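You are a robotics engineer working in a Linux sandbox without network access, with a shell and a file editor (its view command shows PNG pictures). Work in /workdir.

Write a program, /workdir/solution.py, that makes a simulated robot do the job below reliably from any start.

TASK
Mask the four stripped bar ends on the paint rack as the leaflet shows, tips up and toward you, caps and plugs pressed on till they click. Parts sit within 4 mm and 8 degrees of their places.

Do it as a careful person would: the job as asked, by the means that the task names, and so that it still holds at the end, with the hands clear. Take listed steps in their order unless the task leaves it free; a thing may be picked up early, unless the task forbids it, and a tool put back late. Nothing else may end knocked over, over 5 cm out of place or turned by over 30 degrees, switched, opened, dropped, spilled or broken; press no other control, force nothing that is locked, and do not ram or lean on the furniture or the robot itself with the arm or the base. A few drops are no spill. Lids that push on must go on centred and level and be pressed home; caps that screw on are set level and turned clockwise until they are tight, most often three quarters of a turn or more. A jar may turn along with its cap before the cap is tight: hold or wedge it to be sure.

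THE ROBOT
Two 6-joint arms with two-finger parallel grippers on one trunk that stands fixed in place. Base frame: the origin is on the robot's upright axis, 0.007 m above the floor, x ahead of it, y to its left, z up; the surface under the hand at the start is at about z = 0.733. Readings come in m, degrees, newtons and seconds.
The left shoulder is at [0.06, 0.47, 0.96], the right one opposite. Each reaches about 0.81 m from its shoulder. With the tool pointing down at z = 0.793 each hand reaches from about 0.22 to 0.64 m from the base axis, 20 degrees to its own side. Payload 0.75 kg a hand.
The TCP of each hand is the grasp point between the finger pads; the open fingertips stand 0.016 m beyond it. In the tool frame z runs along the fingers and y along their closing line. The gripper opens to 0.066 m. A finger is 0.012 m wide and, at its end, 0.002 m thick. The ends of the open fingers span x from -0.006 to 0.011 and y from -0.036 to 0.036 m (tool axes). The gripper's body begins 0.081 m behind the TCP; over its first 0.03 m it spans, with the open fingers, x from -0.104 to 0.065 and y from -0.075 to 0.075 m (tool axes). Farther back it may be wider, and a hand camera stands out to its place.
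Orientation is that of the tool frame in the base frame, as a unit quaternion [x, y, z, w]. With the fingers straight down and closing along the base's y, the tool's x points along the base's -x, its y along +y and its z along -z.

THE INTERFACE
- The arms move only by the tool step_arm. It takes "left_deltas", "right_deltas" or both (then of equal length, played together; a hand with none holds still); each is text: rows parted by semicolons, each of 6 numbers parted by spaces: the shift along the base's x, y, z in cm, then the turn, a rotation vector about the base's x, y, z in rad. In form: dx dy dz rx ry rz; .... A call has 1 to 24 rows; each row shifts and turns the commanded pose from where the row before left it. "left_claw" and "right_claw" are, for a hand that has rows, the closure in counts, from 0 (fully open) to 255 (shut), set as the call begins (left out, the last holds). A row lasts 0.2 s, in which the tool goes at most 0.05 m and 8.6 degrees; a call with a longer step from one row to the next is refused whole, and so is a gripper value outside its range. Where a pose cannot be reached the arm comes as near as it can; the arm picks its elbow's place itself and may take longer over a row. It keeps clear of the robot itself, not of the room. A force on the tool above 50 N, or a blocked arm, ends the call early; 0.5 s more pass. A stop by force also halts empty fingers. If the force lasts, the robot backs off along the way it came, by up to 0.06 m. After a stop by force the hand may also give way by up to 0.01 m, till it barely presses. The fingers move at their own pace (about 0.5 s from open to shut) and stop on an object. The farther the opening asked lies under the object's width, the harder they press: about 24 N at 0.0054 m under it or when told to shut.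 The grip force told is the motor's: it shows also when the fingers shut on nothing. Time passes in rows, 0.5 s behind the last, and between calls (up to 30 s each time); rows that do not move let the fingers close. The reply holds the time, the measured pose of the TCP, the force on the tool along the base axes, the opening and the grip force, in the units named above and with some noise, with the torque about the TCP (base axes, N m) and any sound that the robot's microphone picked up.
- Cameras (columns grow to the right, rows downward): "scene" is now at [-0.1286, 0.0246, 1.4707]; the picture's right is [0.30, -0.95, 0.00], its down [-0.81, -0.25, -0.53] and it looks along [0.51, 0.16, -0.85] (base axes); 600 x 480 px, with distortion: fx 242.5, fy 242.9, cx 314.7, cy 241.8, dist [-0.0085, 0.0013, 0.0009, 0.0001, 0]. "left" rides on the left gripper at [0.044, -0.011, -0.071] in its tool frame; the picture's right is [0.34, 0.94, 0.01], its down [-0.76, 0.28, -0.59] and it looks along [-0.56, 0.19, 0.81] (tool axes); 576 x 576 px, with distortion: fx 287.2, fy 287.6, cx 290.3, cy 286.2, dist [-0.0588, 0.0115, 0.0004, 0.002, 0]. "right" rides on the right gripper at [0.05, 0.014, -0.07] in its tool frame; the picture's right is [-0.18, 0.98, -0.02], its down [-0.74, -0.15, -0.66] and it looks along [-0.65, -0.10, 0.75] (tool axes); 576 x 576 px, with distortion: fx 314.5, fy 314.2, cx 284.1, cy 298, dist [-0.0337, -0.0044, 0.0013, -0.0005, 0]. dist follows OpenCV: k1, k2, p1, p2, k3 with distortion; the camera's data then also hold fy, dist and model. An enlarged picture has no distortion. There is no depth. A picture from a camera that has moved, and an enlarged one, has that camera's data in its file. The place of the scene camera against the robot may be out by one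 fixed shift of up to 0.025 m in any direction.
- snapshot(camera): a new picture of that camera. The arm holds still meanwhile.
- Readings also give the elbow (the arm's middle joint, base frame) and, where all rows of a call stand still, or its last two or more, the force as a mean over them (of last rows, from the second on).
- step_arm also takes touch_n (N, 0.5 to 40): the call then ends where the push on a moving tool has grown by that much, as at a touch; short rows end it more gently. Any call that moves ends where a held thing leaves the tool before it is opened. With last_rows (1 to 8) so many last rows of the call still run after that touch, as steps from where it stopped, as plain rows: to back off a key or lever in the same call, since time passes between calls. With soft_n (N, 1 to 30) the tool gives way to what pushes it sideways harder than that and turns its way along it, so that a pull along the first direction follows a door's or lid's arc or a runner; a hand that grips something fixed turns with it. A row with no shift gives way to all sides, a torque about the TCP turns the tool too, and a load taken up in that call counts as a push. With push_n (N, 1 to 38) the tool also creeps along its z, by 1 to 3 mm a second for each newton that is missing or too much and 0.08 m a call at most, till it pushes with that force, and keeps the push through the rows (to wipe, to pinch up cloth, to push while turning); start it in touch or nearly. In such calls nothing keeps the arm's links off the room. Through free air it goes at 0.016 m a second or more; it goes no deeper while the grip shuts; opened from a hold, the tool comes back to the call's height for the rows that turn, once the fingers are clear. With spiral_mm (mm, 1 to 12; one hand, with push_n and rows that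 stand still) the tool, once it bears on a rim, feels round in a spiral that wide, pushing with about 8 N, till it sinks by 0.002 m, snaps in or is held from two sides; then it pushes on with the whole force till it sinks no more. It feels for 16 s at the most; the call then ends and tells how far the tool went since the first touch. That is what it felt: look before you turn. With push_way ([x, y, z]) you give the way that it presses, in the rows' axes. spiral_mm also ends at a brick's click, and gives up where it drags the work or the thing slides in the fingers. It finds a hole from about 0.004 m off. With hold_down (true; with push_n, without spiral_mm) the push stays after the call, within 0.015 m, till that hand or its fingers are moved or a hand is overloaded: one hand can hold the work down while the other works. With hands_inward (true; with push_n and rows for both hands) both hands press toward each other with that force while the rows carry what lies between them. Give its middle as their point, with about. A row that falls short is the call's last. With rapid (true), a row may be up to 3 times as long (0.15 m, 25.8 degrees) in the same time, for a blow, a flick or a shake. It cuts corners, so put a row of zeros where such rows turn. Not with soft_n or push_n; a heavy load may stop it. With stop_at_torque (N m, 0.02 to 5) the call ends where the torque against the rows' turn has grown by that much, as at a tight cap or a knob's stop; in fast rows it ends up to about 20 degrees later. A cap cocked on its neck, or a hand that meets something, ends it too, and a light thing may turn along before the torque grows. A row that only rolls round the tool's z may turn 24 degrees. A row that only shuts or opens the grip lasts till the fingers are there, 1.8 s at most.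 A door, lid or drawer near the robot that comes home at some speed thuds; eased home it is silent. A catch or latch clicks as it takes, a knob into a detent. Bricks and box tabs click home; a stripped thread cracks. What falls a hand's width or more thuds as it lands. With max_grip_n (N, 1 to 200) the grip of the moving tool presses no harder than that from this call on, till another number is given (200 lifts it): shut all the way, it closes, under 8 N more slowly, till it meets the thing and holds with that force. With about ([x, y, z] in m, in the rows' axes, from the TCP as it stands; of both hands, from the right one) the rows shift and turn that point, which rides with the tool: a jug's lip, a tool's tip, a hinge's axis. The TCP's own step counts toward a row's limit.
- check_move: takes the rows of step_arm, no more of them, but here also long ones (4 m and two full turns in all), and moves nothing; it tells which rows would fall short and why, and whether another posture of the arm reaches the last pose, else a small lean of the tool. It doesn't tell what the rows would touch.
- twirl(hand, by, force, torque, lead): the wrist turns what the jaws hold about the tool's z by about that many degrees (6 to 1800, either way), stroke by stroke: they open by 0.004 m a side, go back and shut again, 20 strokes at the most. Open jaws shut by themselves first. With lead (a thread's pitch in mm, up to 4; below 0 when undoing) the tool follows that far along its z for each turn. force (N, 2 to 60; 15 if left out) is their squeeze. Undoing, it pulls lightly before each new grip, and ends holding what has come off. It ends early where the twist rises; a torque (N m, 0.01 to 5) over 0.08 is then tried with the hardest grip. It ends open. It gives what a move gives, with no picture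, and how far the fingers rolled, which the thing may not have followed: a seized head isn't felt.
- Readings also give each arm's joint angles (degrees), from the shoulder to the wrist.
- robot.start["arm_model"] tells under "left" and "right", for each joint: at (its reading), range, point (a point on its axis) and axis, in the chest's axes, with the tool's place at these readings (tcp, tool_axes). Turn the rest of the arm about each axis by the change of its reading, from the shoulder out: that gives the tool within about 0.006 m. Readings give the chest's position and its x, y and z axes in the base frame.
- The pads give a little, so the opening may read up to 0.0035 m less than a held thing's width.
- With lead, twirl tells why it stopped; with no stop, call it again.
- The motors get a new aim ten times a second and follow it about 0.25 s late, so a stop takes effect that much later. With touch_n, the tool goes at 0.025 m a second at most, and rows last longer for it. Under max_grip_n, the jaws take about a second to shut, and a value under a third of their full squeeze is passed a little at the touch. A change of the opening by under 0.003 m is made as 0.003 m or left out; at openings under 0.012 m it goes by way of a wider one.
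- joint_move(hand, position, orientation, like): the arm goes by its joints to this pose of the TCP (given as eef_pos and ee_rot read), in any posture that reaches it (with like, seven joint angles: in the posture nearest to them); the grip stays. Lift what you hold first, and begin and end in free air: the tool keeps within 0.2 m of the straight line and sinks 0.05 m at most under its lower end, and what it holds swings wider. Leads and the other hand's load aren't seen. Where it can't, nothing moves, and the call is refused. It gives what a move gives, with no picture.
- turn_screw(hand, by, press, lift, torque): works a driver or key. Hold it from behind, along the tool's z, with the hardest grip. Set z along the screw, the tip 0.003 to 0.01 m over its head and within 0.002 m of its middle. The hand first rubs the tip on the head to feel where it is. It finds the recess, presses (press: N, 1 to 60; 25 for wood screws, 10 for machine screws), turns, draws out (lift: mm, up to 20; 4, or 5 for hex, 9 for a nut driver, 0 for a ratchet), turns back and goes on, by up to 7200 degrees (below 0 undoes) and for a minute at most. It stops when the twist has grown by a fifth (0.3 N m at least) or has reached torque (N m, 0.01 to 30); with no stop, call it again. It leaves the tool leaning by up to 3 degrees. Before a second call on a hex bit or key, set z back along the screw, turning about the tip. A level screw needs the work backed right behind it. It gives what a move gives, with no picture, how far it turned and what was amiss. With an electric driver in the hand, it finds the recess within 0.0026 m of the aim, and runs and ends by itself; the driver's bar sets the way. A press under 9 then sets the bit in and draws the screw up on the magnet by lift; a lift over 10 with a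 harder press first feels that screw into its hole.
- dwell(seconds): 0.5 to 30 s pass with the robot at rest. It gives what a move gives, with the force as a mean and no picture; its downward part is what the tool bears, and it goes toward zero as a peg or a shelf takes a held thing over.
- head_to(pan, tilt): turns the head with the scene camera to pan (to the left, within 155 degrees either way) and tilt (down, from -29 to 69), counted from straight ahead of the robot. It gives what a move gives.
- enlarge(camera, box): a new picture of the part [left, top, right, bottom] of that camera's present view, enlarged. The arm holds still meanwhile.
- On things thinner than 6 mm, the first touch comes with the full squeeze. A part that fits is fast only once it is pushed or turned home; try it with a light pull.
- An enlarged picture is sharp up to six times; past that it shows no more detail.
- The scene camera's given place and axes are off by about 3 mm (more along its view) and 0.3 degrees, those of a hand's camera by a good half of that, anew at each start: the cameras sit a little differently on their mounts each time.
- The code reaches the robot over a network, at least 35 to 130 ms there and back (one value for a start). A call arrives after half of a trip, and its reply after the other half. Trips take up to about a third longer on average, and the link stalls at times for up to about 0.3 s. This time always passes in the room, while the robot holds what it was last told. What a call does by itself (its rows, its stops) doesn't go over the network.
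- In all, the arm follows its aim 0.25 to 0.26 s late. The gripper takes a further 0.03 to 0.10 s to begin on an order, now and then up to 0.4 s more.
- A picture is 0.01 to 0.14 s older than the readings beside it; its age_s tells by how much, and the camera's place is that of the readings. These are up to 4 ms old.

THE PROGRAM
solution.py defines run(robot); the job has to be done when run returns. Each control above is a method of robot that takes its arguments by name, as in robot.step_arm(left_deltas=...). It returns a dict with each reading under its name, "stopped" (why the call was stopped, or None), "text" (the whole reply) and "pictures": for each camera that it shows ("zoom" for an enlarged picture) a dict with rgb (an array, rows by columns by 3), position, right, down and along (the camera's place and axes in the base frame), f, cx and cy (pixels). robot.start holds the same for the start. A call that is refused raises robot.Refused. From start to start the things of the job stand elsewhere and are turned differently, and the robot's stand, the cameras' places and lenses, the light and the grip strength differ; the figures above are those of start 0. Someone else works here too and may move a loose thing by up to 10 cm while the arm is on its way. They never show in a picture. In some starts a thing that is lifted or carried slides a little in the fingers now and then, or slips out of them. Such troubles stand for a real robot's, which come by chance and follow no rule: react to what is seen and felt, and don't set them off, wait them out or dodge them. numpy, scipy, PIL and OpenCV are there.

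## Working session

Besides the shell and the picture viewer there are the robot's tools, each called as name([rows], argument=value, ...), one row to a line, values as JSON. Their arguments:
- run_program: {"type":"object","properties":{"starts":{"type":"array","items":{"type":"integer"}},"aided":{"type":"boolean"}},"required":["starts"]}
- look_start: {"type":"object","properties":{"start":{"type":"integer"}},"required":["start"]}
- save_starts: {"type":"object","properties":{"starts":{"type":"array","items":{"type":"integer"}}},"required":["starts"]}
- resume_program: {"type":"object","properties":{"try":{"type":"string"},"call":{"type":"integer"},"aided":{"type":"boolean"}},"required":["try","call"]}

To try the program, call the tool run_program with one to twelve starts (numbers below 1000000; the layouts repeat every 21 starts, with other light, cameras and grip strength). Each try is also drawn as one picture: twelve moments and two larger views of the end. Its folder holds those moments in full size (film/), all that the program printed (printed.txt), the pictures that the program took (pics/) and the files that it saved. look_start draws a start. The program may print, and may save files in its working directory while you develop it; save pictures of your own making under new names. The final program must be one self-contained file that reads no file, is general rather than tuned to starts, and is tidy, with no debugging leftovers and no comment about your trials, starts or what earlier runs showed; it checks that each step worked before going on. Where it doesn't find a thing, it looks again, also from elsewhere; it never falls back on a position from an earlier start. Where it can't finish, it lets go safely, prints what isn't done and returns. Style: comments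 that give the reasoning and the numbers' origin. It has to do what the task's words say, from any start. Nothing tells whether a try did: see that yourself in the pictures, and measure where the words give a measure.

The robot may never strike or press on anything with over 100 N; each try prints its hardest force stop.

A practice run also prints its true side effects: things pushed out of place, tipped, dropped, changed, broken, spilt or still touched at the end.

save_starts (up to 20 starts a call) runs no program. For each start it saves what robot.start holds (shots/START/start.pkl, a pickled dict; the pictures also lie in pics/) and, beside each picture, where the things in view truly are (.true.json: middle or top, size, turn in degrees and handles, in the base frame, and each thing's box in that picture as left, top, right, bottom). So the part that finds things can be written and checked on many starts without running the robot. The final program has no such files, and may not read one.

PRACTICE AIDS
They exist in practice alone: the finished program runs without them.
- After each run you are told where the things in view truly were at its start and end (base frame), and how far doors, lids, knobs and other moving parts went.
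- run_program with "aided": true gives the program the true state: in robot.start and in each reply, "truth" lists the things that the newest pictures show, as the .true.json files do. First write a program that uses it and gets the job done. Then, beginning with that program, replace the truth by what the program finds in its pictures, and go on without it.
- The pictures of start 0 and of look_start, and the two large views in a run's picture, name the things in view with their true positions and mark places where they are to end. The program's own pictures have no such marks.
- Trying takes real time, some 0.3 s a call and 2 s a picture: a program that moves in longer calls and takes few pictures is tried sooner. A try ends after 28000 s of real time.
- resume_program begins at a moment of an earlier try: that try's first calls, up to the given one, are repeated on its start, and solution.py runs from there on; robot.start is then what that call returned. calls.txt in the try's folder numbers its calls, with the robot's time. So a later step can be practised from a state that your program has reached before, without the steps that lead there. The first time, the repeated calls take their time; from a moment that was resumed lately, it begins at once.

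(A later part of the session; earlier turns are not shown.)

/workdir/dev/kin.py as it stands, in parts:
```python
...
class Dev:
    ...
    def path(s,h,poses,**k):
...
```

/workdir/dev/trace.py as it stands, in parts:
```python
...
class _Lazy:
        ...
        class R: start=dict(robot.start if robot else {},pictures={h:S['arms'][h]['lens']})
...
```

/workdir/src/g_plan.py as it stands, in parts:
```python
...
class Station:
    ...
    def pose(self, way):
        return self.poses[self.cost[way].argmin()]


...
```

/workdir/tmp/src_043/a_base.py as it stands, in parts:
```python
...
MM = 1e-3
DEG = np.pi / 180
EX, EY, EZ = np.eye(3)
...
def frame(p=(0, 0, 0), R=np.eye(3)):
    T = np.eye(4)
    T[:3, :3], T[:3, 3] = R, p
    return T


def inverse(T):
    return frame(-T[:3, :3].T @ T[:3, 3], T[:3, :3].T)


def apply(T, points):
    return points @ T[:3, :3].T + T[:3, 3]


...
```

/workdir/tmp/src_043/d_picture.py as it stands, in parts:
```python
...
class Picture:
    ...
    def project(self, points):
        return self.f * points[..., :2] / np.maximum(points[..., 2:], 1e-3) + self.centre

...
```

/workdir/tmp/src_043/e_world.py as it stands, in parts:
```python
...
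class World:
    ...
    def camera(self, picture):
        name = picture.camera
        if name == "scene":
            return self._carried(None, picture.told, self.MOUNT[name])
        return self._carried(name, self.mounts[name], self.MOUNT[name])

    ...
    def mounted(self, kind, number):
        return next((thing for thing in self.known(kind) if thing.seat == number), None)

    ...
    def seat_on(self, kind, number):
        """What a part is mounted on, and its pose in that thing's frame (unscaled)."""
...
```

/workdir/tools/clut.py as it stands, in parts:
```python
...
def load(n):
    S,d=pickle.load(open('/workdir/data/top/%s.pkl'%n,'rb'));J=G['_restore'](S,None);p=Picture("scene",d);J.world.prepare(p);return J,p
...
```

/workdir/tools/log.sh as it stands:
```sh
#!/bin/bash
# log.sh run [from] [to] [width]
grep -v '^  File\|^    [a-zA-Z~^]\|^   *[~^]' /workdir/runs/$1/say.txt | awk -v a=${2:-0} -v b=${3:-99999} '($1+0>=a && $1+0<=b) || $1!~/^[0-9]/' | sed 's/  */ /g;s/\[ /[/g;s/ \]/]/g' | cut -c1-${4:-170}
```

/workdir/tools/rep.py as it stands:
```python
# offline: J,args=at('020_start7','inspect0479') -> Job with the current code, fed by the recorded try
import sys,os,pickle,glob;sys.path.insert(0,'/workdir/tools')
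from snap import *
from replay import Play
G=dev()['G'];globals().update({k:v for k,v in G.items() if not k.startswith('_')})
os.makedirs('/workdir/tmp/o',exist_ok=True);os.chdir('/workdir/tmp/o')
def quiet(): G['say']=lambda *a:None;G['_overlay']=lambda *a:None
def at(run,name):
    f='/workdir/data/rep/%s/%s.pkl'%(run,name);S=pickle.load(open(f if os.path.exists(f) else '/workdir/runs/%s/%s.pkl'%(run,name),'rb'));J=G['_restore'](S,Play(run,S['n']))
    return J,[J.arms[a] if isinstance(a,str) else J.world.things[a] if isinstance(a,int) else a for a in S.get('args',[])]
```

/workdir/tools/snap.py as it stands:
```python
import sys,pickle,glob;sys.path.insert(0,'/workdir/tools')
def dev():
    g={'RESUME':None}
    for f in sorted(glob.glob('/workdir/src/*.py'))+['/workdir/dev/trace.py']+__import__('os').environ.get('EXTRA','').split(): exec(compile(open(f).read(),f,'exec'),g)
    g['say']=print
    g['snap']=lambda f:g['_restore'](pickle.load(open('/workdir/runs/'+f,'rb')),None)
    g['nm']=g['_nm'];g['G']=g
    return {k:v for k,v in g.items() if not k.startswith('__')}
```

```bash
cd /workdir && cat src/f_search.py; sed -n 1,180p src/g_plan.py; sed -n 498,551p src/g_plan.py
```

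```text
# ---------------------------------------------------------------- finding things

# Hue (degrees) and saturation ranges of the parts' tops, wide enough for the cameras' colour casts.
# Shape tells the parts apart; colour only rules out look-alikes such as the painted bar ends.
COLOURS = {"collar": ((140, 220), (.22, 1)), "cap": ((-5, 39), (.45, 1)), "plug": ((27, 70), (.45, 1)),
           "spindle": ((8, 55), (.15, .68)), "bar": ((-60, 300), (0, .38))}
# The circles on top of an upright part: their height and radii, and a radius with plain colour (mm).
TOP_CIRCLES = {"collar": (8.5, (16, 11.5), 14), "cap": (14, (15.5,), 7), "plug": (25.5, (10.3,), 5),
               "spindle": (69, (9.8,), 4), "bar": (RING_HEIGHT, (16, 11), 13.5)}
# Which way is down in a part's own frame when it lies on its side: the faces of its convex hull.
ON_SIDE = {"spindle": [(1, 0, .08)], "collar": [], "cap": [EX], "plug": [EX],
           "bar": [(.075, .993, -.089), (.075, -.993, -.089)]}


def has_colour(kind, rgb, slack=0):
    """Which of these colours (... x 3) a part of that kind may have. Its shaded sides need a slack of 1."""
    hue, saturation, value = cv2.cvtColor(np.float32(rgb).reshape(-1, 1, 3) / 255, cv2.COLOR_RGB2HSV)[:, 0].T
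    hue = (hue + 60) % 360 - 60
    (hue_low, hue_high), (low, high) = COLOURS[kind] + slack * np.array([[-7, 7], [-.12, .18]])
    return ((hue >= hue_low) & (hue <= hue_high) & (saturation >= low) & (saturation <= high)
            & (value > (.18 if kind == "bar" else 0)))


def shows_colour(picture, thing, pose):
    """Whether the picture has a part's colour where it would show at this pose.

    A cap or plug that could be anywhere has to have more of it: wood and its glints come close to their hues.
    """
    points = thing.shape.skin[::7]
    points = apply(pose, points[~thing.shape.hides(inverse(pose)[:3, 3], points)])
    pixels = picture.project(points[picture.shows(points, thing)])
    share = .66 if thing.kind in CLICKING and not thing.known else .45
    return len(pixels) > 0 and has_colour(thing.kind, sample(picture.smooth, pixels), slack=1).mean() > share


def is_double(picture, kind, pose):
    """Whether what shows at this pose is mostly a known part of the same kind."""
    behind = 3 * apply(pose, SHAPES[kind].skin[::7])
    return any(isinstance(owner, Thing) and owner.kind == kind and hides(behind).mean() > .55
               for owner, _, _, hides in picture.covers)


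def standing(kind, place, yaw=0.0):
    """The pose of a thing that stands upright at that place."""
    if kind == "bar":  # its ring is taller than its tube, so it tips forward a little
        return frame(place + .3 * MM * EZ, rot(EZ * yaw) @ rot(EY * 1.1 * DEG))
    return frame(place, rot(EZ * yaw))


def lying(world, kind, place, down, yaw_step):
    """The poses, at all yaws, of a part that rests on that place with `down` (own frame) downward."""
    tip = rot(unit(np.cross(down, -EZ) + 1e-9 * EY) * angle_between(np.array(down), -EZ))
    skin = world.skin(SHAPES[kind], frame(R=tip))
    centred = frame(-np.r_[skin[:, :2].mean(0), skin[:, 2].min()], tip)
    yaws = np.arange(0, 360, yaw_step) if kind == "bar" or abs(tip[2, 2]) < .999 else [0]
    return [frame(place, rot(EZ * yaw * DEG)) @ centred for yaw in yaws]


class TopView:
    """A picture laid out on the table's plane, a pixel per mm; rows follow x and columns y."""
    CORNER, SIZE = np.array([.16, -.64]), (680, 1280)  # all that the arms can reach

    def __init__(self, world, picture):
        self.world, self.picture, self.level = world, picture, world.table
        camera = world.camera(picture)[0]
        self.eye, back = camera[:3, 3], inverse(camera)
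        lens = np.r_[np.c_[np.eye(2) * picture.f, picture.centre], [EZ]]
        plane = lens @ np.c_[back[:3, 1] * MM, back[:3, 0] * MM, apply(back, np.r_[self.CORNER, self.level])]
        self.rgb, self.covered = (
            cv2.warpPerspective(image, plane, self.SIZE[::-1], flags=cv2.INTER_LINEAR | cv2.WARP_INVERSE_MAP)
            for image in (picture.rgb, picture.rgb.any(2).astype(np.uint8)))
        rows, columns = np.ogrid[:self.SIZE[0], :self.SIZE[1]]
        behind = plane[2, 0] * columns + plane[2, 1] * rows + plane[2, 2] < .02
        self.rgb[behind] = self.covered[behind] = 0
        self.field = edge_field(self.rgb)

    def magnification(self, height):
        return (self.eye[2] - self.level) / (self.eye[2] - self.level - height)

    def foot(self, column, row, height):
        """The place on the table under a point of that height which shows at this pixel."""
        shown = self.CORNER + np.array([row, column]) * MM
        return np.r_[self.eye[:2] + (shown - self.eye[:2]) / self.magnification(height), self.level]

    def pixels(self, points):
        shown = self.eye[:2] + (points[:, :2] - self.eye[:2]) * self.magnification(points[:, 2:] - self.level)
        return (shown - self.CORNER)[:, ::-1] / MM

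    def share(self, bare, points):
        """The share of these points that show against what was bare."""
        return sample(bare, self.pixels(points) * len(bare) / self.SIZE[0]).mean()

    def circles(self, kind):
        """Places where the top of an upright part of that kind seems to be, likeliest first."""
        height, radii, plain = TOP_CIRCLES[kind]
        height *= self.world.scale * MM
        size = self.world.scale * self.magnification(height)
        v, u = np.mgrid[-24:25, -24:25]
        ring = sum(np.exp(-(np.hypot(u, v) - radius * size) ** 2 / 1.5) for radius in radii)
        scores = sum(cv2.filter2D(channel, -1, wave(2 * np.arctan2(v, u)) * ring / ring.sum())
                     for channel, wave in zip(self.field, (np.cos, np.sin)))
        angle = np.arange(16) * np.pi / 8
        # Bare metal and yellow are light; that rules out holes and shadows of the same tint.
        middling = np.median(self.rgb[self.covered > 0][::50], 0)
        dimmest = {"bar": .8 * np.median(middling), "plug": middling * [1, 1, 0]}.get(kind, 0)
        places = []
        for _, column, row in peaks(scores, .3, 4):
            colour = np.median(sample(self.rgb, [column, row] + plain * size * np.c_[np.cos(angle), np.sin(angle)]), 0)
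            if has_colour(kind, colour)[0] and (colour >= dimmest).all():
                places.append(self.foot(column, row, height))
        return places

    def boards(self, half_x, half_y, height, yaws):
        """Places and yaws at which a board's top face (sizes in mm) seems to be, likeliest first."""
        height *= self.world.scale * MM
        half_x, half_y = (round(half * self.world.scale * self.magnification(height) / 2) for half in (half_x, half_y))
        cos, sin = edge_field(cv2.resize(self.rgb, None, fx=.5, fy=.5, interpolation=cv2.INTER_AREA))
        found = []
        for yaw in yaws:
            turn = cv2.getRotationMatrix2D((cos.shape[1] / 2, cos.shape[0] / 2), yaw / DEG, 1)
            upright = cv2.warpAffine(np.float32(cos * np.cos(2 * yaw) - sin * np.sin(2 * yaw)), turn,
                                     cos.shape[::-1], flags=cv2.INTER_LINEAR | cv2.WARP_INVERSE_MAP)
            ends = cv2.dilate(cv2.blur(upright, (1, 2 * half_x + 1)), np.ones((1, 2)))
            sides = cv2.dilate(cv2.blur(-upright, (2 * half_y + 1, 1)), np.ones((2, 1)))
            edges = np.array([np.roll(ends, half_y, 1), np.roll(ends, -half_y, 1),
                              np.roll(sides, half_x, 0), np.roll(sides, -half_x, 0)])
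            for score, column, row in peaks(edges.mean(0) + edges.min(0), .5, 10)[:3]:
                found.append((score, self.foot(*(2 * turn @ [column, row, 1] - .5), height), yaw))
        return [entry[1:] for entry in sorted(found, key=lambda entry: -entry[0])]

    def strays(self, kind, bare):
        """Places where something of that kind's colour shows on what was bare, likeliest first."""
        explained = np.zeros(self.SIZE, np.uint8)
        for thing in self.world.known():
            pose = self.world.pose(thing)
            points = thing.shape.skin if thing.kind in ORDER else thing.shape.edges[:, :3]
            for pixel in self.pixels(apply(pose, points * self.world.scale)).clip(-9999, 9999):
                cv2.circle(explained, (int(pixel[0]), int(pixel[1])), 5, 1, -1)
        coloured = cv2.dilate(np.uint8(has_colour(kind, self.rgb, slack=.5).reshape(self.SIZE)), np.ones((5, 5)))
        open_ground = cv2.resize(bare, self.SIZE[::-1]) & cv2.erode(self.covered, np.ones((9, 9))) & (1 - explained)
        scores = cv2.GaussianBlur(np.hypot(*self.field) ** 2 * coloured * open_ground, (0, 0), 12)
        return [self.foot(column, row, 12 * MM) for _, column, row in peaks(scores, .03, 20)]


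def clearance(world, points):
    """How high these points are over the table and the boards."""
    gap = points[:, 2].min() - world.table
    for board in world.known("rack") + world.known("holder"):
        local, size = apply(inverse(world.pose(board)), points), np.array(BOARDS[board.kind]) * world.scale * MM
        gap = (local[(abs(local[:, :2]) < size[:2] - 2.5 * MM).all(1), 2] - size[2]).min(initial=gap)
    return gap


def adopt(world, picture, thing, sighting, height=None):
    """Enter a thing where its line of sight has it that high over the table, or else at rest on something."""
    pose, eye = world.from_picture(picture, sighting.pose), world.camera(picture)[0][:3, 3]
    upright = thing.kind in BOARDS or pose[2, 2] > np.cos(10 * DEG)
    if upright:
        pose = standing(thing.kind, pose[:3, 3], heading(pose[:3, 0]))
    skin, ray = world.skin(thing.shape, pose), (pose[:3, 3] - eye) / (pose[2, 3] - eye[2])
    if height is None:
        lift = min(world.table - skin[:, 2].min() + steps(0, 18, .4) * MM,
                   key=lambda lift: abs(clearance(world, skin + ray * lift)) + .1 * abs(lift))
    else:
        lift = world.table + height - pose[2, 3]
    # Its size in the picture tells its height to about 7 mm. What shows far higher is caught on other things.
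    caught = not upright and lift < -16 * MM
    world.put_on_table(thing, pose if caught else shifted(pose, ray * lift), lies_flat=upright)
    world.loosen(thing.slot, spread(7 * caught, 0))
    thing.known = bool(world.absorb(picture, {thing: sighting}))
    if thing.known:
        world.add_cover(picture, thing)


def search_freedom(world, pose):
    """How far a fit may stray from a rough pose: mostly along the view, while the scale is vague."""
    freedom = spread(2, 2)
    freedom[:3, :3] += np.outer(pose[:3, 3], pose[:3, 3]) * (.04 if len(world.known()) < 3 else .006) ** 2
    return freedom


def is_taken(world, place):
    return any(np.linalg.norm(world.pose(thing)[:3, 3] - place) < .015 for thing in world.known() if thing.kind in ORDER)


def find_at(world, picture, kind, places, floor, height=None):
    """Enter the missing parts of a kind at those of the places where one shows best."""
    found = []
    for place in places:
        if not is_taken(world, place):
            yaws = np.arange(0, 360, 3) * DEG if kind == "bar" else [0]
            poses = [world.to_picture(picture, standing(kind, place, yaw)) for yaw in yaws]
            sighting = picture.best_fit(SHAPES[kind], poses, 3 * MM, search_freedom(world, poses[0]))
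            if sighting and sighting.quality > floor:
                found.append((sighting, place))
    for sighting, place in sorted(found, key=lambda entry: -entry[0].quality):
        if world.missing(kind) and not is_taken(world, place) and not is_double(picture, kind, sighting.pose):
            adopt(world, picture, world.missing(kind)[0], sighting, height)


def find_upright(world, picture, floor=.52):
    """Search a picture for the boards and upright parts whose places aren't known.

    A part's true outline fits with a quality of 0.55 to 0.9, a wrong one with up to about 0.5.
    """
    for kind in ("cap", "collar", "spindle", "bar"):
        if world.missing(kind):
            find_at(world, picture, kind, TopView(world, picture).circles(kind)[:18 if kind == "bar" else 50], floor)
    if not world.rack.known:  # it faces the robot
        boards = TopView(world, picture).boards(*BOARDS["rack"], np.arange(-36, 37, 1.2) * DEG)
        find_board(world, picture, world.rack, [standing("rack", *board) for board in boards[:12]])
    holes = np.outer([-1.5, -.5, .5, 1.5], EY * PLUG_PITCH * world.scale * MM)
    if not world.holder.known:  # it is under a row of plugs, or at any angle under a last one
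        tops = TopView(world, picture).circles("plug")[:20]
        pairs = [(a, heading(b - a) + np.pi / 2) for a, b in combinations(tops, 2)
                 if abs(np.linalg.norm(b - a) / (PLUG_PITCH * world.scale * MM) - [1, 2, 3]).min() < .12]
        for rows in (pairs, product(tops[:6], np.arange(0, 180, 2) * DEG)):
            if not world.holder.known:
                find_board(world, picture, world.holder, [standing("holder", *row) @ frame(hole) for row in rows for hole in holes])
    if world.holder.known and world.missing("plug"):
        height = HOLE_FLOOR * world.scale * MM
        find_at(world, picture, "plug", apply(world.pose(world.holder), holes + EZ * height), floor, height)


def find_board(world, picture, thing, poses):
    """A board's true outline fits with a quality of 0.75 or more, the grain of the table with up to 0.45."""
    poses = [world.to_picture(picture, pose) for pose in poses]
    sighting = poses and picture.best_fit(thing.shape, poses, 3 * MM, search_freedom(world, poses[0]), tries=5)
    if sighting and sighting.quality > .55:
        adopt(world, picture, thing, sighting, 0)


def polished(picture, thing, sighting):
    """A fit reaches only 2 mm far. So try turns and distances round it, till nothing better turns up."""
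    turns = [rot(np.multiply(turn, DEG)) for turn in product((-13, 0, 13), (-13, 0, 13), (-4, 0, 4))]
    while True:
        middle = apply(sighting.pose, thing.shape.skin.mean(0))
        poses = [frame(middle * distance, turn) @ frame(-middle) @ sighting.pose for turn in turns for distance in (.97, 1, 1.03)]
        better = picture.best_fit(thing.shape, poses, 4 * MM, spread(8, 8), thing, tries=6)
        if not better or better.merit < 1.02 * sighting.merit:
            return sighting
        sighting = better


def find_fallen(world, picture, thing, bare, floor):
    """Search a picture for a part that lies on any of its faces or leans on something."""
    kind, view = thing.kind, TopView(world, picture)
    if kind == "bar":
        leaning_ways = [rot(EX * roll * DEG) @ [slope, 0, -1] for roll in range(-120, 121, 30) for slope in (-.3, 0, .3, .6)]
    else:
        leaning_ways = [rot(EY * tilt * DEG) @ -EZ for tilt in range(15, 91 if kind == "collar" else 180, 15)]
    reach, places, sightings = np.ptp(thing.shape.skin, axis=0).max() / 3 + 10 * MM, view.strays(kind, bare), []
    for downs, count in (([-EZ, *ON_SIDE[kind]] + [EZ] * (kind not in ("collar", "bar")), 6), (leaning_ways, 2)):
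        for place in places[:count]:
< truncated lines 255-325 >
...e, kind):
    for number in world.open_seats(kind):
        base = world.seat_on(kind, number)[0]
        if world.missing(kind) and base and base.known:
            place = world.seat(kind, number)[:2, 3]
            nearest = min(world.missing(kind), key=lambda thing: np.linalg.norm(thing.last_place - place))
            find_on_seat(world, picture, nearest, number, 40)
    world.prepare(picture)


def find_missing(world, picture, bare, floor):
    """Search a picture for all whose place isn't known: on the open seats, upright, and fallen."""
    for kind in ORDER:
        find_mounted(world, picture, kind)
    find_upright(world, picture, max(floor, .52))
    for kind in ORDER:
        for thing in world.missing(kind):
            find_fallen(world, picture, thing, bare, floor)


def stitched(tiles):
    """One picture's data from enlarged parts of the same view."""
    f = tiles[0]["f"]
    corners = np.array([(np.array(corner) - (tile["cx"], tile["cy"])) * f / tile["f"]
                        for tile in tiles for corner in ((0, 0), np.shape(tile["rgb"])[1::-1])])
    centre, size = -corners.min(0), tuple(int(n) for n in np.ptp(corners, axis=0))
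    rgb = np.zeros(size[::-1] + (3,), np.uint8)
    for tile in tiles:
        zoom = f / tile["f"]
        place = np.c_[np.eye(2) * zoom, centre - zoom * np.array([tile["cx"], tile["cy"]])]
        source = np.ascontiguousarray(tile["rgb"], np.uint8)
        core = np.pad(np.ones(np.subtract(source.shape[:2], 6), np.uint8), 3)
        inner = cv2.warpAffine(core, place, size, flags=cv2.INTER_NEAREST) > 0
        rgb[inner] = cv2.warpAffine(source, place, size, flags=cv2.INTER_CUBIC)[inner]
    return dict(tiles[0], rgb=rgb, cx=centre[0], cy=centre[1])


# ---------------------------------------------------------------- planning

def solid(mask, width):
    """A mask without the gaps, and then the slivers, that are under so many cells wide."""
    square = np.ones((width, width))
    return cv2.morphologyEx(cv2.morphologyEx(np.uint8(mask), cv2.MORPH_CLOSE, square), cv2.MORPH_OPEN, square)


class Clutter:
    """All that is on the table besides the job's things, as an upper bound on its height."""
    CELL = 4  # mm

    def __init__(self, world, picture):
        view = TopView(world, picture)
        size = (view.SIZE[1] // self.CELL, view.SIZE[0] // self.CELL)
        covered = cv2.erode(cv2.resize(view.covered, size), np.ones((3, 3))) > 0
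        others = np.ones(covered.shape, np.uint8)
        for thing in world.known():
            pixels = view.pixels(world.skin(thing.shape, world.pose(thing))) / self.CELL
            others[tuple(np.clip(pixels, 0, np.subtract(size, 1)).astype(int).T[::-1])] = 0
        away = cv2.distanceTransform(others, cv2.DIST_C, 3) * self.CELL  # mm from the job's things
        # Most of the middle is bare table. Shadows dim it, but hardly change its tint.
        light = np.log(cv2.resize(view.rgb, size, interpolation=cv2.INTER_AREA) + 8.0)
        light -= np.median(light[35:110, 60:-60].reshape(-1, 3), 0)
        brightness = light.mean(2)
        plain = (np.linalg.norm(light - brightness[..., None], axis=2) < .1) & (brightness > -.8) & (brightness < .5)
        plain = solid(plain & covered | (away <= 12), 3)
        past_edge = np.maximum.accumulate(plain, 0)  # what shows before the table's near edge is floor
        # A wooden thing shows only by its edges. The table's grain changes the brightness by under
        # 3 % a mm, and the shadows of the job's things end within 3 cm of them.
        slope = np.hypot(*np.gradient(cv2.GaussianBlur(np.log(view.rgb.mean(2) + 20), (0, 0), 1.2)))
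        edges = cv2.resize(np.float32(slope > .04), size, interpolation=cv2.INTER_AREA) > .4
        patches = cv2.connectedComponents(solid(edges & covered & (away > 12), 5))[1]
        busy = np.isin(patches, patches[(away > 32) & (past_edge.cumsum(0) > 2)]) & (patches > 0)
        self.bare = plain * ~busy
        # A thing can be only as tall as the column over its place shows no bare table behind it.
        taken = busy | (1 - plain) & past_edge & covered
        nadir = (view.eye[:2] - view.CORNER)[::-1] / MM / self.CELL
        column, self.height = taken.copy(), np.zeros(taken.shape, np.float32)
        for height in np.arange(.01, .3, .01):
            self.height[column > 0] = height
            zoom = view.magnification(height)
            column &= cv2.warpAffine(taken, np.c_[np.eye(2) * zoom, nadir * (1 - zoom)], size,
                                     flags=cv2.INTER_NEAREST | cv2.WARP_INVERSE_MAP, borderValue=1)
        self.height = cv2.dilate(self.height, np.ones((5, 5)))

    def cells(self, points):
        cells = (points[:, :2] - TopView.CORNER) / MM / self.CELL
        return tuple(np.clip(cells, 0, np.subtract(self.bare.shape, 1)).astype(int).T)


def hull_points(corners, spacing):
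    """Points about that far apart all over the convex hull of the corners."""
    points = []
    for a, b, c in corners[ConvexHull(corners).simplices]:
        u, v = np.meshgrid(*(steps(0, 1, spacing / 2 / np.linalg.norm(edge)) for edge in (b - a, c - a)))
        inside = u + v <= 1
        points.append(a + np.outer(u[inside], b - a) + np.outer(v[inside], c - a))
    points = np.vstack([corners] + points)
    return points[np.unique(np.round(points / spacing), axis=0, return_index=True)[1]]


def box_points(box, spacing):
    return hull_points(np.array([(x, y, z) for x in box[0] for y in box[1] for z in box[2]]), spacing)


FINGER_POINTS = hull_points(FINGER_CORNERS, 7 * MM)
BODY_POINTS = np.vstack([box_points(box, 14 * MM) for box in HAND_BOXES])
CAMERA_POINTS = box_points(MM * np.array([(-16, 15), (-11, 11), (-24, 4)]), 8 * MM)  # round its lens


def body_points(world, side):
    return np.vstack([BODY_POINTS, CAMERA_POINTS + world.mounts[side][:3, 3]])


def finger_points(opening):
    finger = FINGER_POINTS + EY * opening / 2
    return np.vstack([finger, finger * [1, -1, 1]])


# For each kind, in mm: the width where it is gripped, and the heights between which the fingertips stay.
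WIDTH = {"spindle": 21.1, "collar": 6.0, "bar": 21.6, "cap": 32.1, "plug": 21.7}
GRIP_BAND = {"spindle": (38, 62), "collar": (3.3, 5.3), "cap": (4, 12), "plug": (STEM + 3, 23)}
PAD = np.array([3.5, 0, 10]) * MM  # the middle of the pads' ends in the tool frame
TIP_CORNERS = np.array([[-2.5, 0, 15.7], [10, 0, 15.7]]) * MM
PLAY = 5 * MM                      # each open finger's distance from the part
HOVER = 45 * MM                    # the fingers are clear of any part this far back from its grip

# Ways to have the fingers at a part: its poses in the tool frame (n x 4 x 4), their costs and openings.
Ways = namedtuple("Ways", "held costs openings")


def tool_turn(pitch, spin=0, roll=0):
    return rot(EX * roll * DEG) @ rot(EZ * spin * DEG) @ rot(EY * (180 - pitch) * DEG)


def round_grasps(kind, scale):
    """The pads close across the body, and the tool leans by a pitch about their line.

    The rack lies beyond the reach of an upright tool, so parts are taken at the lean they go on
    with. The steep pitches are for parts that lie on their side or their top.
    """
    low, high = np.array(GRIP_BAND[kind]) * scale * MM
    # A shallow grip helps where room is short. The shallowest reaches over the rack to what is right behind it.
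    for pitch, shallow in [*product(range(-56, 57, 8), (0, 1)), *product(range(28, 57, 4), (1.6,))]:
        R = tool_turn(pitch)
        height = low + shallow * .45 * (high - low) - ((TIP_CORNERS - PAD) @ R[2]).min()
        grip, cost = np.array([shallow * pitch / 24 * MM, 0, height]), .6 * (pitch / 45) ** 2 + shallow ** 2
        # At a pitch of -24 the camera looks along the part, which then hides its seat and shows no tilt.
        cost += (1.5 if kind == "collar" else 10) * max(1 - abs(pitch + 24) / 26, 0) ** 2
        if kind == "collar":
            # The rubber ring is taken by its wall, to stay round. Only a fingertip's lower corner reaches it.
            back = (R @ [6 * MM * np.clip(pitch / 45, -1, 1), 0, 5.7 * MM])[0]
            yield from ((grip + (-back, wall * scale * MM, 0), R, cost) for wall in (-13, 13))
        else:
            yield grip, R, cost
    for pitch, sign in product((72, 90, 108, 124, 132), () if kind == "collar" else (1, -1)):
        R = tool_turn(pitch * sign)
        yield EZ * (high - ((TIP_CORNERS - PAD) @ R[2]).max() if pitch > 120 else (low + high) / 2), R, 1


def bar_grasps(scale):
    """The pads close across the level tube, best at the centre of gravity, 50 mm from the ring's axis.

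    The rolls past 45 degrees are for a bar end that lies on its side or its back.
    """
    upright = product((36, 50, 62), (0, 180), range(-32, 33, 8), range(-48, 49, 8))
    fallen = product((50,), (0, 180), (-150, -120, -90, -75, -64, -57, 57, 64, 75, 90, 120, 150), range(-40, 41, 20))
    for x, spin, roll, pitch in [*upright, *fallen]:
        R, up = tool_turn(pitch, spin, roll), rot(EX * roll * DEG)[:, 2]
        sky = rot(EX * round(roll / 90) * 90 * DEG)[:, 2]
        # The lower fingertip has to clear the table, and both have to reach past the tube's middle.
        height, play = (TUBE_HEIGHT, PLAY) if sky[2] > .5 else (13.3, PLAY / 2)
        lowest = (height * scale * MM + ((TIP_CORNERS - PAD) @ R.T @ sky).min()
                  - abs(R[:, 1] @ sky) * (TUBE_RADIUS * scale * MM + play + 2 * MM))
        rise = max(0, 3 * MM - lowest) / (up @ sky)
        past = -((TIP_CORNERS - PAD) @ R.T @ up).min() - rise
        if past > 2 * MM:
            # Leaning over the bar's tip, the camera looks into its mouth and misses the ring and the spindle.
            blind = (max(pitch - 16, 0) / 9) ** 2 if spin else 0
            cost = (.4 * (np.arccos(min(up @ sky, 1)) / (20 * DEG)) ** 2 + .5 * (pitch / 45) ** 2 + blind
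                    + .6 * (x != 50) + max(0, 2 - past / (2.5 * MM)))
            yield np.array([x, 0, TUBE_HEIGHT]) * scale * MM + up * rise, R, cost


def grasps(kind, scale):
    grips, turns, costs = zip(*(bar_grasps(scale) if kind == "bar" else round_grasps(kind, scale)))
    held = [inverse(frame(grip - R @ PAD, R)) for grip, R in zip(grips, turns)]
    # Each grasp comes twice: where room is short the fingers open just over half as far.
    openings = WIDTH[kind] * scale * MM + 2 * PLAY * np.repeat([1, .55], len(held))
    return Ways(np.array(held + held), np.r_[costs, np.add(costs, 2.5)], openings)


# For pressing, in mm: the height of the top, and the radius at which the fingertips bear on it.
PRESSED_TOP = {"cap": (CAP_HEIGHT, 0), "collar": (COLLAR_HEIGHT, 14.2)}


def presses(kind, scale):
    """The fingertips' outer corners bear on the middle of a cap, or on two points of a collar's rim."""
    height, radius = np.array(PRESSED_TOP[kind]) * scale * MM
    pitches, angles = np.array(list(product(range(16, 57, 8), np.arange(15, 166, 15) * DEG if radius else [0]))).T
    held = [inverse(frame([radius * np.cos(angle), 0, height] - R @ TIP_CORNERS[1], R))
            for R, angle in zip(map(tool_turn, pitches), angles)]
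    return Ways(np.array(held), (pitches / 35) ** 2, np.maximum(2 * radius * np.sin(angles) - 2 * MM, 6 * MM))


def press_stroke(world, thing):
    """The level poses that stand for a mounted cap or collar at the start and end of a press, and its top's slope.

    The first has its rim at the high side's place. The last is centred, and lower than the part's middle.
    """
    height, radius = np.array(PRESSED_TOP[thing.kind]) * world.scale * MM
    seat = world.seat(thing.kind, thing.seat)
    local = inverse(seat) @ world.pose(thing)
    top, uphill = apply(local, EZ * height), -local[:3, 2] * [1, 1, 0]
    first = top + radius * (unit(EZ - local[:3, 2] * local[2, 2]) - unit(uphill)) - EZ * height
    last = EZ * (top[2] - height - 3 * MM) if radius else np.r_[first[:2], min(first[2] - MM, 0)]
    return seat @ frame(first), seat @ frame(last), seat[:3, :3] @ uphill


def raised(side, q, lift):
    """The joints that put the tool this much higher, drawn in where the arm would get too straight."""
    tool = shifted(arm_pose(side, q)[0], EZ * lift)
    wrist = tool[:3, 3] - HAND * tool[:3, 2] - SHOULDERS[side]
    reach = max(.58, np.linalg.norm(wrist - EZ * lift))
    beyond = max(0, np.hypot(*wrist[:2]) - np.sqrt(max(reach ** 2 - wrist[2] ** 2, 0)))
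    return arm_joints(side, shifted(tool, -beyond * unit(wrist * [1, 1, 0])), q[3])


def joint_line(a, b):
    """Rows from a to b (without a), each at most about 4 cm at the tool and 7 degrees in a joint."""
    n = int(max(abs(b - a)[:3].max() * .6 / .04, abs(b - a).max() / (7 * DEG))) + 1
    return list(np.linspace(a, b, n + 1)[1:])


def route(room, side, start, goal, hand):
    """Joint rows from start to goal that arch over all in the way; hand holds its points and its load's."""
    def rows_through(corners):
        return np.array(corners[:1] + [q for a, b in zip(corners, corners[1:]) for q in joint_line(a, b)])

    def gap_at(rows):
        return room.gaps(np.vstack([apply(arm_pose(side, q)[0], hand) for q in rows])).min()

    def roomiest(choices, wanted):
        """The first of these lists of corners whose path keeps the wanted gap and stays over the clutter, or else the best.

        The clutter's height is only a bound, far too high over large flat things, so it counts for less.
        """
        best = -np.inf, choices[0]
        for corners in choices:
            if best[0] < wanted and ((corners > JOINT_LOW) & (corners < JOINT_HIGH)).all():
                rows = rows_through(corners)
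                rows = np.vstack(np.linspace(rows[:-1], rows[1:], 4)[1:])
                depth = np.mean([room.in_clutter(apply(arm_pose(side, q)[0], hand)) for q in rows])
                best = max(best, (min(gap_at(rows), wanted) - .2 * depth, corners), key=lambda entry: entry[0])
        return best[1]

    def way_out(q):
        """Where something hangs over the hand, it first backs out along the tool, or level, or toward the robot."""
        tool = arm_pose(side, q)[0]
        backs = [arm_joints(side, shifted(tool, -length * unit(way)), q[3])
                 for length in (.03, .06) for way in (tool[:3, 2], tool[:3, 2] * [1, 1, 0], EX)]
        choices = [[q]] + [[q, back] for back in backs if np.isfinite(back).all()]
        return roomiest([corners + [raised(side, corners[-1], .06)] for corners in choices],
                        min(.012, gap_at([q]) - 2 * MM))[:-1]

    first, last = way_out(start), way_out(goal)[::-1]
    heights = [arm_pose(side, q)[0][2, 3] for q in (first[-1], last[0])]
    arches = [[raised(side, q, level - height) for q, height in zip((first[-1], last[0]), heights) if level > height + .005]
              for level in [min(heights), *(max(heights) + np.arange(0, .16, .03))]]
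    corners = roomiest([first + arch + last for arch in arches], min(.02, gap_at([start, goal]) - 2 * MM))
    return eased(rows_through(corners))[1:]
```

```bash
cd /workdir && ls tmp | grep -i leaf | head; ls data | head; cat tools/clut.py; cat tools/build.py
```

```text
cal4
cal7
geo4
ov
rep
src_ctx5
survey0
survey1
survey2
survey3
# clut.py scale cols start[:x0,x1,y0,y1]... : top view and clutter heights -> tmp/v.png
import sys;sys.path.insert(0,'/workdir/tools')
from rep import *
quiet()
def load(n):
    S,d=pickle.load(open('/workdir/data/top/%s.pkl'%n,'rb'));J=G['_restore'](S,None);p=Picture("scene",d);J.world.prepare(p);return J,p
if __name__=='__main__':
    sc,cols=float(sys.argv[1]),int(sys.argv[2]);ims=[]
    for a in sys.argv[3:]:
        n,*b=a.split(':');J,p=load(n);V=TopView(J.world,p);C=Clutter(J.world,p)
        im=(255*(V.rgb/255.)**.8).astype(np.uint8);h=cv2.resize(C.height,V.SIZE[::-1],interpolation=cv2.INTER_NEAREST);bare=cv2.resize(C.bare,V.SIZE[::-1],interpolation=cv2.INTER_NEAREST)
        for m,c in((bare==0,(255,0,255)),(h>0,(0,255,0)),(h>.025,(0,0,255)),(h>.06,(255,0,0))):
            cv2.drawContours(im,cv2.findContours(np.uint8(m),cv2.RETR_LIST,cv2.CHAIN_APPROX_NONE)[0],-1,c,1)
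        if b:
            x0,x1,y0,y1=map(float,b[0].split(','));im=im[int(x0*1000-160):int(x1*1000-160),int(y0*1000+640):int(y1*1000+640)]
        else: im=im[:560,90:-90]
        im=cv2.resize(np.ascontiguousarray(im[::-1,::-1]),None,fx=sc,fy=sc,interpolation=cv2.INTER_AREA if sc<1 else cv2.INTER_LINEAR);cv2.putText(im,n,(4,16),0,.6,(255,255,255),2);ims.append(im)
    H,W=max(i.shape[0] for i in ims),max(i.shape[1] for i in ims);ims=[np.pad(i,((0,H-i.shape[0]),(0,W-i.shape[1]),(0,0))) for i in ims];ims+=[ims[0]*0]*(-len(ims)%cols)
    cv2.imwrite('/workdir/tmp/v.png',np.vstack([np.hstack(ims[i:i+cols]) for i in range(0,len(ims),cols)])[:,:,::-1])
import sys,glob
# build.py final | dev [snapshot.pkl|-] [experiment.py]
s=''.join(open(f).read() for f in sorted(glob.glob('/workdir/src/*.py')));a=sys.argv[1:]+['-','-']
if a[0]!='final':
    s+=open('/workdir/dev/trace.py').read()+'RESUME=%r\n'%(None if a[1]=='-' else '/workdir/'+a[1])
    if a[2:] and a[2]!='-': s+=open(a[2]).read()
compile(s,'s','exec');open('/workdir/solution.py','w').write(s);print(s.count('\n'),'lines')
```

View /workdir/runs/043_start461/film.png

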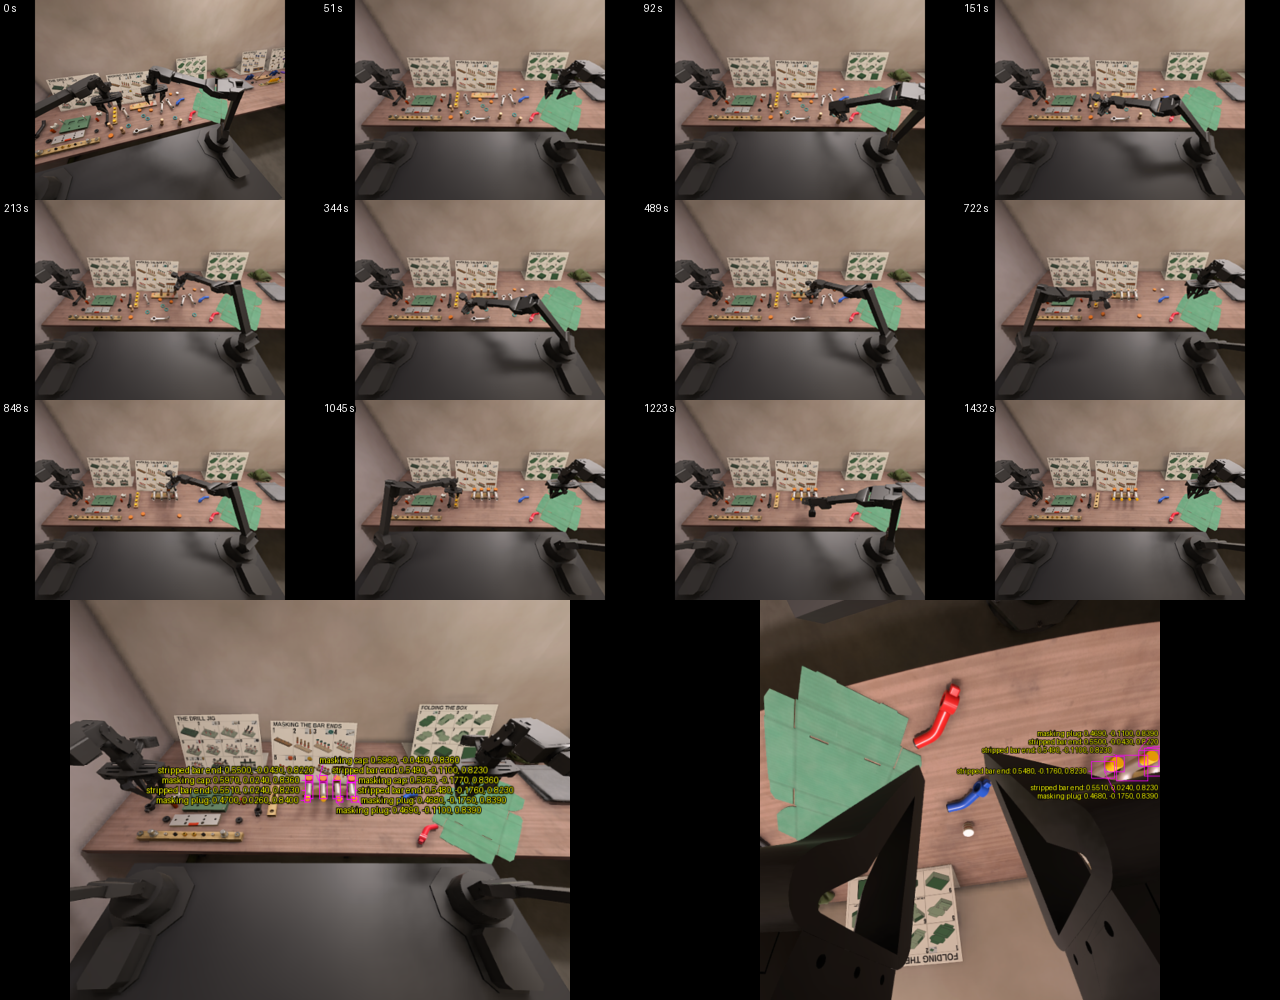

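```bash
cd /workdir && export OMP_NUM_THREADS=1 && cat > tmp/leaf.py <<'EOF'
import sys;sys.path.insert(0,'/workdir/tools')
from clut import *
ims=[]
for n in list(range(231,240))+list(range(429,441)):
    J,p=load(n);W=J.world;R=W.pose(W.rack)
    c=p.project(apply(inverse(W.camera(p)[0]),np.array([[.78,R[1,3]+.03,W.table+.05]])))[0].astype(int)
    im=cv2.getRectSubPix(p.rgb,(620,170),(float(c[0]),float(max(c[1],85))));im=cv2.resize(im,None,fx=.72,fy=.72,interpolation=cv2.INTER_AREA);cv2.putText(im,str(n),(4,14),0,.5,(255,255,255),2);ims.append(im)
cv2.imwrite('/workdir/tmp/v.png',np.vstack([np.hstack(ims[i:i+3]) for i in range(0,21,3)])[:,:,::-1])
EOF
timeout 300 python -u tmp/leaf.py
```

```text
(no output)
```

View /workdir/tmp/v.png

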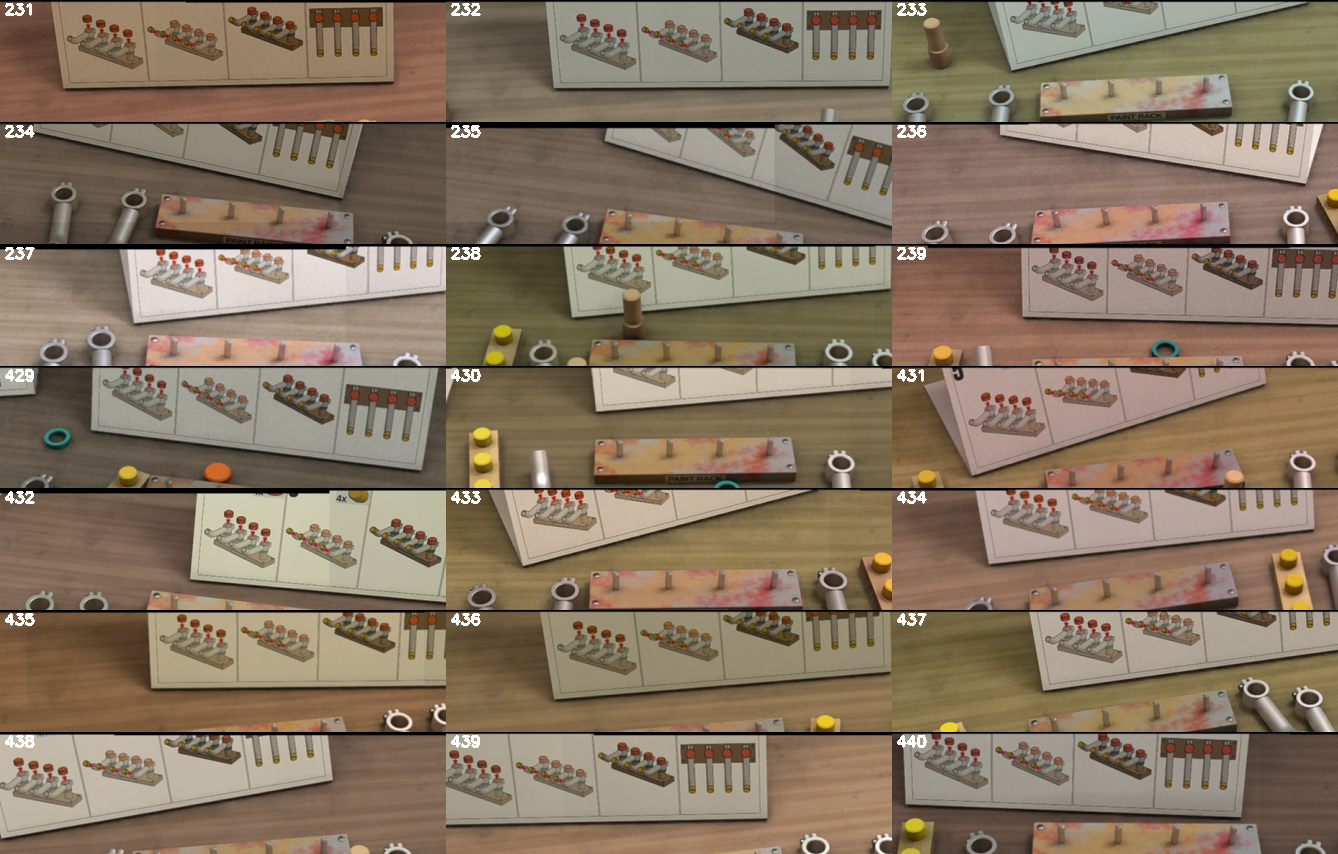

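```bash
cd /workdir && tools/log.sh 043_start461 440 999 150 | grep "inspect\|!!\| square\| mount\| reseat\| press" | cut -c1-130 | sed 's/carry(\([a-z]* [0-9.]* pitch -*[0-9]*\).*)/\1/'; ls runs/043_start461/pics | tail -8
```

```text
 454 799.4 mount right cap3 right 1.4 pitch 32 1
 475 830.2 inspect cap3 proud 0.5 home True owed 1 skew [0.1]
 475 830.2 press cap3
 488 846.8 !! None ['heard: snap']
 491 850.5 inspect cap3 proud 0.4 home True owed 0 skew [0.7]
 498 864.6 mount right cap0 right 1.4 pitch 16 0
 516 891.9 inspect cap0 proud 0.7 home True owed 1 skew [0.1]
 516 891.9 press cap0
 524 902.6 !! None ['heard: snap']
 527 906.1 inspect cap0 proud -0.2 home True owed 0 skew [0.3]
 533 918.2 mount right cap1 right 1.6 pitch 40 2
 553 946.1 inspect cap1 proud 1.1 home True owed 1 skew [2.1]
 553 946.1 press cap1
 564 960.2 !! None ['heard: snap']
 568 964.8 inspect cap1 proud 0.0 home True owed 0 skew [2.7]
 577 985.9 mount left cap2 left 2.1 pitch 48 3
 594 1011.3 inspect cap2 proud 0.6 home True owed 1 skew [-1.3]
 594 1011.3 press cap2
 603 1024.1 !! None ['heard: snap']
 606 1027.6 inspect cap2 proud -0.6 home True owed 0 skew [-2.9]
 625 1058.0 mount left plug2 left 1.2 pitch 8 3
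 643 1087.0 !! None ['heard: snap']
 647 1092.1 inspect plug2 proud -0.4 home True owed 0 skew [-3.5]
 657 1113.0 mount left plug1 left 1.5 pitch 8 2
 669 1131.8 !! None ['heard: pop']
 671 1134.0 !! None ['heard: snap']
 672 1135.3 !! None ['heard: snap']
 675 1138.6 inspect plug1 proud -0.6 home True owed 0 skew [0.8]
 699 1192.2 mount right plug0 right 1.2 pitch 8 1
 718 1218.7 !! None ['heard: snap']
 722 1223.5 inspect plug0 proud 0.7 home True owed 0 skew [3.0]
 749 1285.7 mount right plug3 right 1.2 pitch 8 0
 766 1310.7 !! None ['heard: snap']
 770 1316.1 inspect plug3 proud 0.4 home True owed 0 skew [1.0]
 778 1324.8 square bar2
 797 1359.1 square bar3
 823 1400.1 square bar1
899_zoom.json
899_zoom.png
900_zoom.json
900_zoom.png
901_zoom.json
901_zoom.png
903_zoom.json
903_zoom.png
```

```bash
cd /workdir && export OMP_NUM_THREADS=1 && cat > tools/lows.py <<'EOF'
# lows.py run... : plugs' height offsets against pops, squaring and the stack's lean
import sys,time;sys.path.insert(0,'/workdir/tools')
from snap import *;globals().update(dev())
R=[]
for run in sys.argv[1:]:
    J=snap(sorted(glob.glob('/workdir/runs/%s/s[0-9]*.pkl'%run))[-1][14:]);W=J.world
    for n in range(4):
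        T=W.pose(W.rack)
        if not W.mounted('plug',n): continue
        for k in ('spindle','bar','plug'):
            L=W.seat_on(k,n)[1];T=T@frame(L[:3,3]*W.scale,L[:3,:3])
        mid=EZ*13*MM*W.scale;P=apply(W.pose(W.mounted('plug',n)),mid);Q=W.pose(W.rack)[:3,:3].T;d=Q@(P-apply(T,mid))/MM
        lean=[-(Q@W.pose(W.mounted(k,n))[:3,2])[0]/DEG for k in('spindle','bar','cap')]
        R.append((d[2],run,n,W.pops[n],W.snaps[n],J.tries[W.mounted('bar',n),'turns'],np.round(lean,1),round(W.scale,2)))
R.sort(key=lambda r:r[0])
for r in R[:12]+R[-3:]: print('%.1f'%r[0],*r[1:])
z=np.array([r[0] for r in R]);p=np.array([r[3]>0 for r in R]);t=np.array([r[5]>0 for r in R])
print(len(z),'popped',np.round(z[p],1),'turned',z[t].mean(),z[t].std(),'others',z[~t].mean(),z[~t].std())
EOF
timeout 500 python -u tools/lows.py $(cd runs; ls -d 04[123]_*)
```

```text
-6.5 043_start461 2 1 3 0 [4.5 4.  2.8] 1.1
-5.8 041_start434 2 1 3 0 [1.3 3.5 3.4] 1.01
-5.5 042_start452 1 1 3 0 [2.  3.9 3.2] 0.96
-5.4 042_start452 0 1 3 0 [1.5 3.8 3.4] 0.96
-4.9 042_start452 3 0 2 0 [3.8 3.8 3.3] 0.96
-4.7 043_start451 0 0 2 0 [2.5 3.8 1.8] 0.98
-4.6 042_start460 1 0 2 0 [2.8 3.5 0.6] 1.02
-4.5 042_start456 2 0 2 0 [1.6 2.8 1.1] 0.95
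-4.3 042_start445 0 0 2 0 [1.7 3.  0.9] 1.0
-4.3 042_start457 3 1 3 0 [2.5 3.6 2.6] 0.98
-4.2 042_start444 2 0 2 0 [2.8 3.1 1.1] 0.96
-4.2 043_start443 2 0 2 0 [3.  3.7 1.7] 0.95
-2.6 042_start457 0 0 2 0 [-2.3  2.7  1.5] 0.98
-2.6 042_start442 3 0 2 0 [0.8 2.2 0.5] 0.96
-2.6 042_start457 1 0 2 0 [9.4 2.6 0.8] 0.98
144 popped [-6.5 -5.8 -5.5 -5.4 -4.3 -4.  -3.8 -3.6 -3.3 -2.8] turned nan nan others -3.617753091190688 0.573551742067995/workdir/tools/lows.py:18: RuntimeWarning: Mean of empty slice.
  print(len(z),'popped',np.round(z[p],1),'turned',z[t].mean(),z[t].std(),'others',z[~t].mean(),z[~t].std())
numpy/_core/_methods.py:144: RuntimeWarning: invalid value encountered in scalar divide
  ret = ret.dtype.type(ret / rcount)
numpy/_core/_methods.py:222: RuntimeWarning: Degrees of freedom <= 0 for slice
  ret = _var(a, axis=axis, dtype=dtype, out=out, ddof=ddof,
numpy/_core/_methods.py:180: RuntimeWarning: invalid value encountered in divide
  arrmean = um.true_divide(arrmean, div, out=arrmean,
numpy/_core/_methods.py:214: RuntimeWarning: invalid value encountered in scalar divide
  ret = ret.dtype.type(ret / rcount)
```

```bash
cd /workdir && tail -42 dev/trace.py | cut -c1-200; ls runs/043_start461/*.pkl | tail -4; tail -3 runs/043_start461/calls.txt | cut -c1-100; ls runs/042_start452/*.pkl | tail -2
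```

```text
_trail('bear_on',lambda arm,a:_off(arm,arm_pose(arm.side,a[0])[0],a[2],-a[1])+':%.0fN'%(-np.array(arm.reply[arm.side+'_ft_force'])@a[1]))
for _n in('pick','free_hands','search_by_hand','put_away','sweep','set_down','mount','press','get_to_know','overview','take_stock','reseat','remount','square'): _wrap(Job,_n)
_wrap(Schedule,'next_carry',lambda s,r,a,k,n,t:say('PLAN',_s(r),'cpu %.1f'%t),True)
_wrap(Job,'get_to_know',lambda s,r,a,k,n,t:say('known',len(s.world.known()),'off',(s.world.x[:12]/DEG).round(2),'sd',(np.sqrt(np.diag(s.world.P))[:12]/DEG).round(2),'z %.4f k %.4f'%(s.world.table,s.wo
_init=Job.__init__
def _ji(s,r): _D.job=s;_init(s,r)
Job.__init__=_ji
def _snap(J):
    W=J.world;return dict(n=_D.n,x=W.x.copy(),P=W.P.copy(),mounts=W.mounts,joints=dict(W.joints),opening=dict(W.opening),last=dict(W.last_look),snd=(W.at_pin,W.snaps,W.pops),things=[{k:v for k,v in t.
class _Lazy:
    def __init__(s,J): s.J=J
    def __getattr__(s,n): s.J.schedule=Schedule(s.J.world,s.J.clutter);return getattr(s.J.schedule,n)
def _restore(S,robot):
    J=Job.__new__(Job);W=World.__new__(World);_D.job=J;J.robot=robot;J.world=W;W.x,W.P,W.mounts,W.joints,W.opening,W.last_look=[S[k] for k in('x','P','mounts','joints','opening','last')];W.things=[];W
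    for d in S['things']: t=Thing(d['kind'],d['slot']);t.__dict__.update(d);W.things.append(t)
    W.rack,W.holder=W.things[:2];J.clutter=Clutter.__new__(Clutter);J.clutter.__dict__.update(S['clutter']);J.wide=Picture.__new__(Picture);J.wide.__dict__.update(S['wide']);J.arms={}
    for h in SIDES:
        class R: start=dict(robot.start if robot else {},pictures={h:S['arms'][h]['lens']})
        a=J.arms[h]=Arm(R,W,h);a.robot=robot;a.__dict__.update(S['arms'][h])
    J.tries=Counter();J.snap_force={};W.squeeze={};J.setbacks=0;J.schedule=_Lazy(J)
    _D.n=S['n'];return J
_nc=Schedule.next_carry
def _next(S,*a,**k):
    if _D.job.robot: _pk.dump(_snap(_D.job),open('s%04d.pkl'%_D.n,'wb'))
    return _nc(S,*a,**k)
Schedule.next_carry=_next
_route=route
def route(room,side,start,goal,hand):
    rows=_route(room,side,start,goal,hand);R=np.array([start]+rows);P=np.vstack([apply(arm_pose(side,q)[0],hand) for q in np.vstack(np.linspace(R[:-1],R[1:],4)[1:])]);g=room.gaps(P).min();c=room.in_cl
    if g<.006 or c>0: say('!! TIGHT %.1f clutter %.0f'%(g/MM,c/MM))
    return rows
_run=run
def run(robot):
    _pk.dump(dict(robot.start),open('start.pkl','wb'));robot=_Robot(robot);t0=_tm.time()
    try:
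        if RESUME:
            cv2.setNumThreads(1);J=_restore(_pk.load(open(RESUME,'rb')),robot);J.world.read(robot.start);experiment(J) if 'experiment' in globals() else (J.work(),J.finish())
        else: _run(robot)
    except Exception: say(_tb.format_exc());print(_tb.format_exc()[-300:])
    finally:
        if _D.job and _D.job.clutter: _pk.dump(_snap(_D.job),open('s%04d.pkl'%_D.n,'wb'))
        _pk.dump(_D.log,open('log.pkl','wb'));say('END cpu %.0f real %.0f'%(_tm.process_time(),_tm.time()-t0))
runs/043_start461/s0722.pkl
runs/043_start461/s0740.pkl
runs/043_start461/s0842.pkl
runs/043_start461/start.pkl
840 1431.2 s enlarge
841 1431.3 s enlarge
842 1431.5 s enlarge
runs/042_start452/s0874.pkl
runs/042_start452/start.pkl
```

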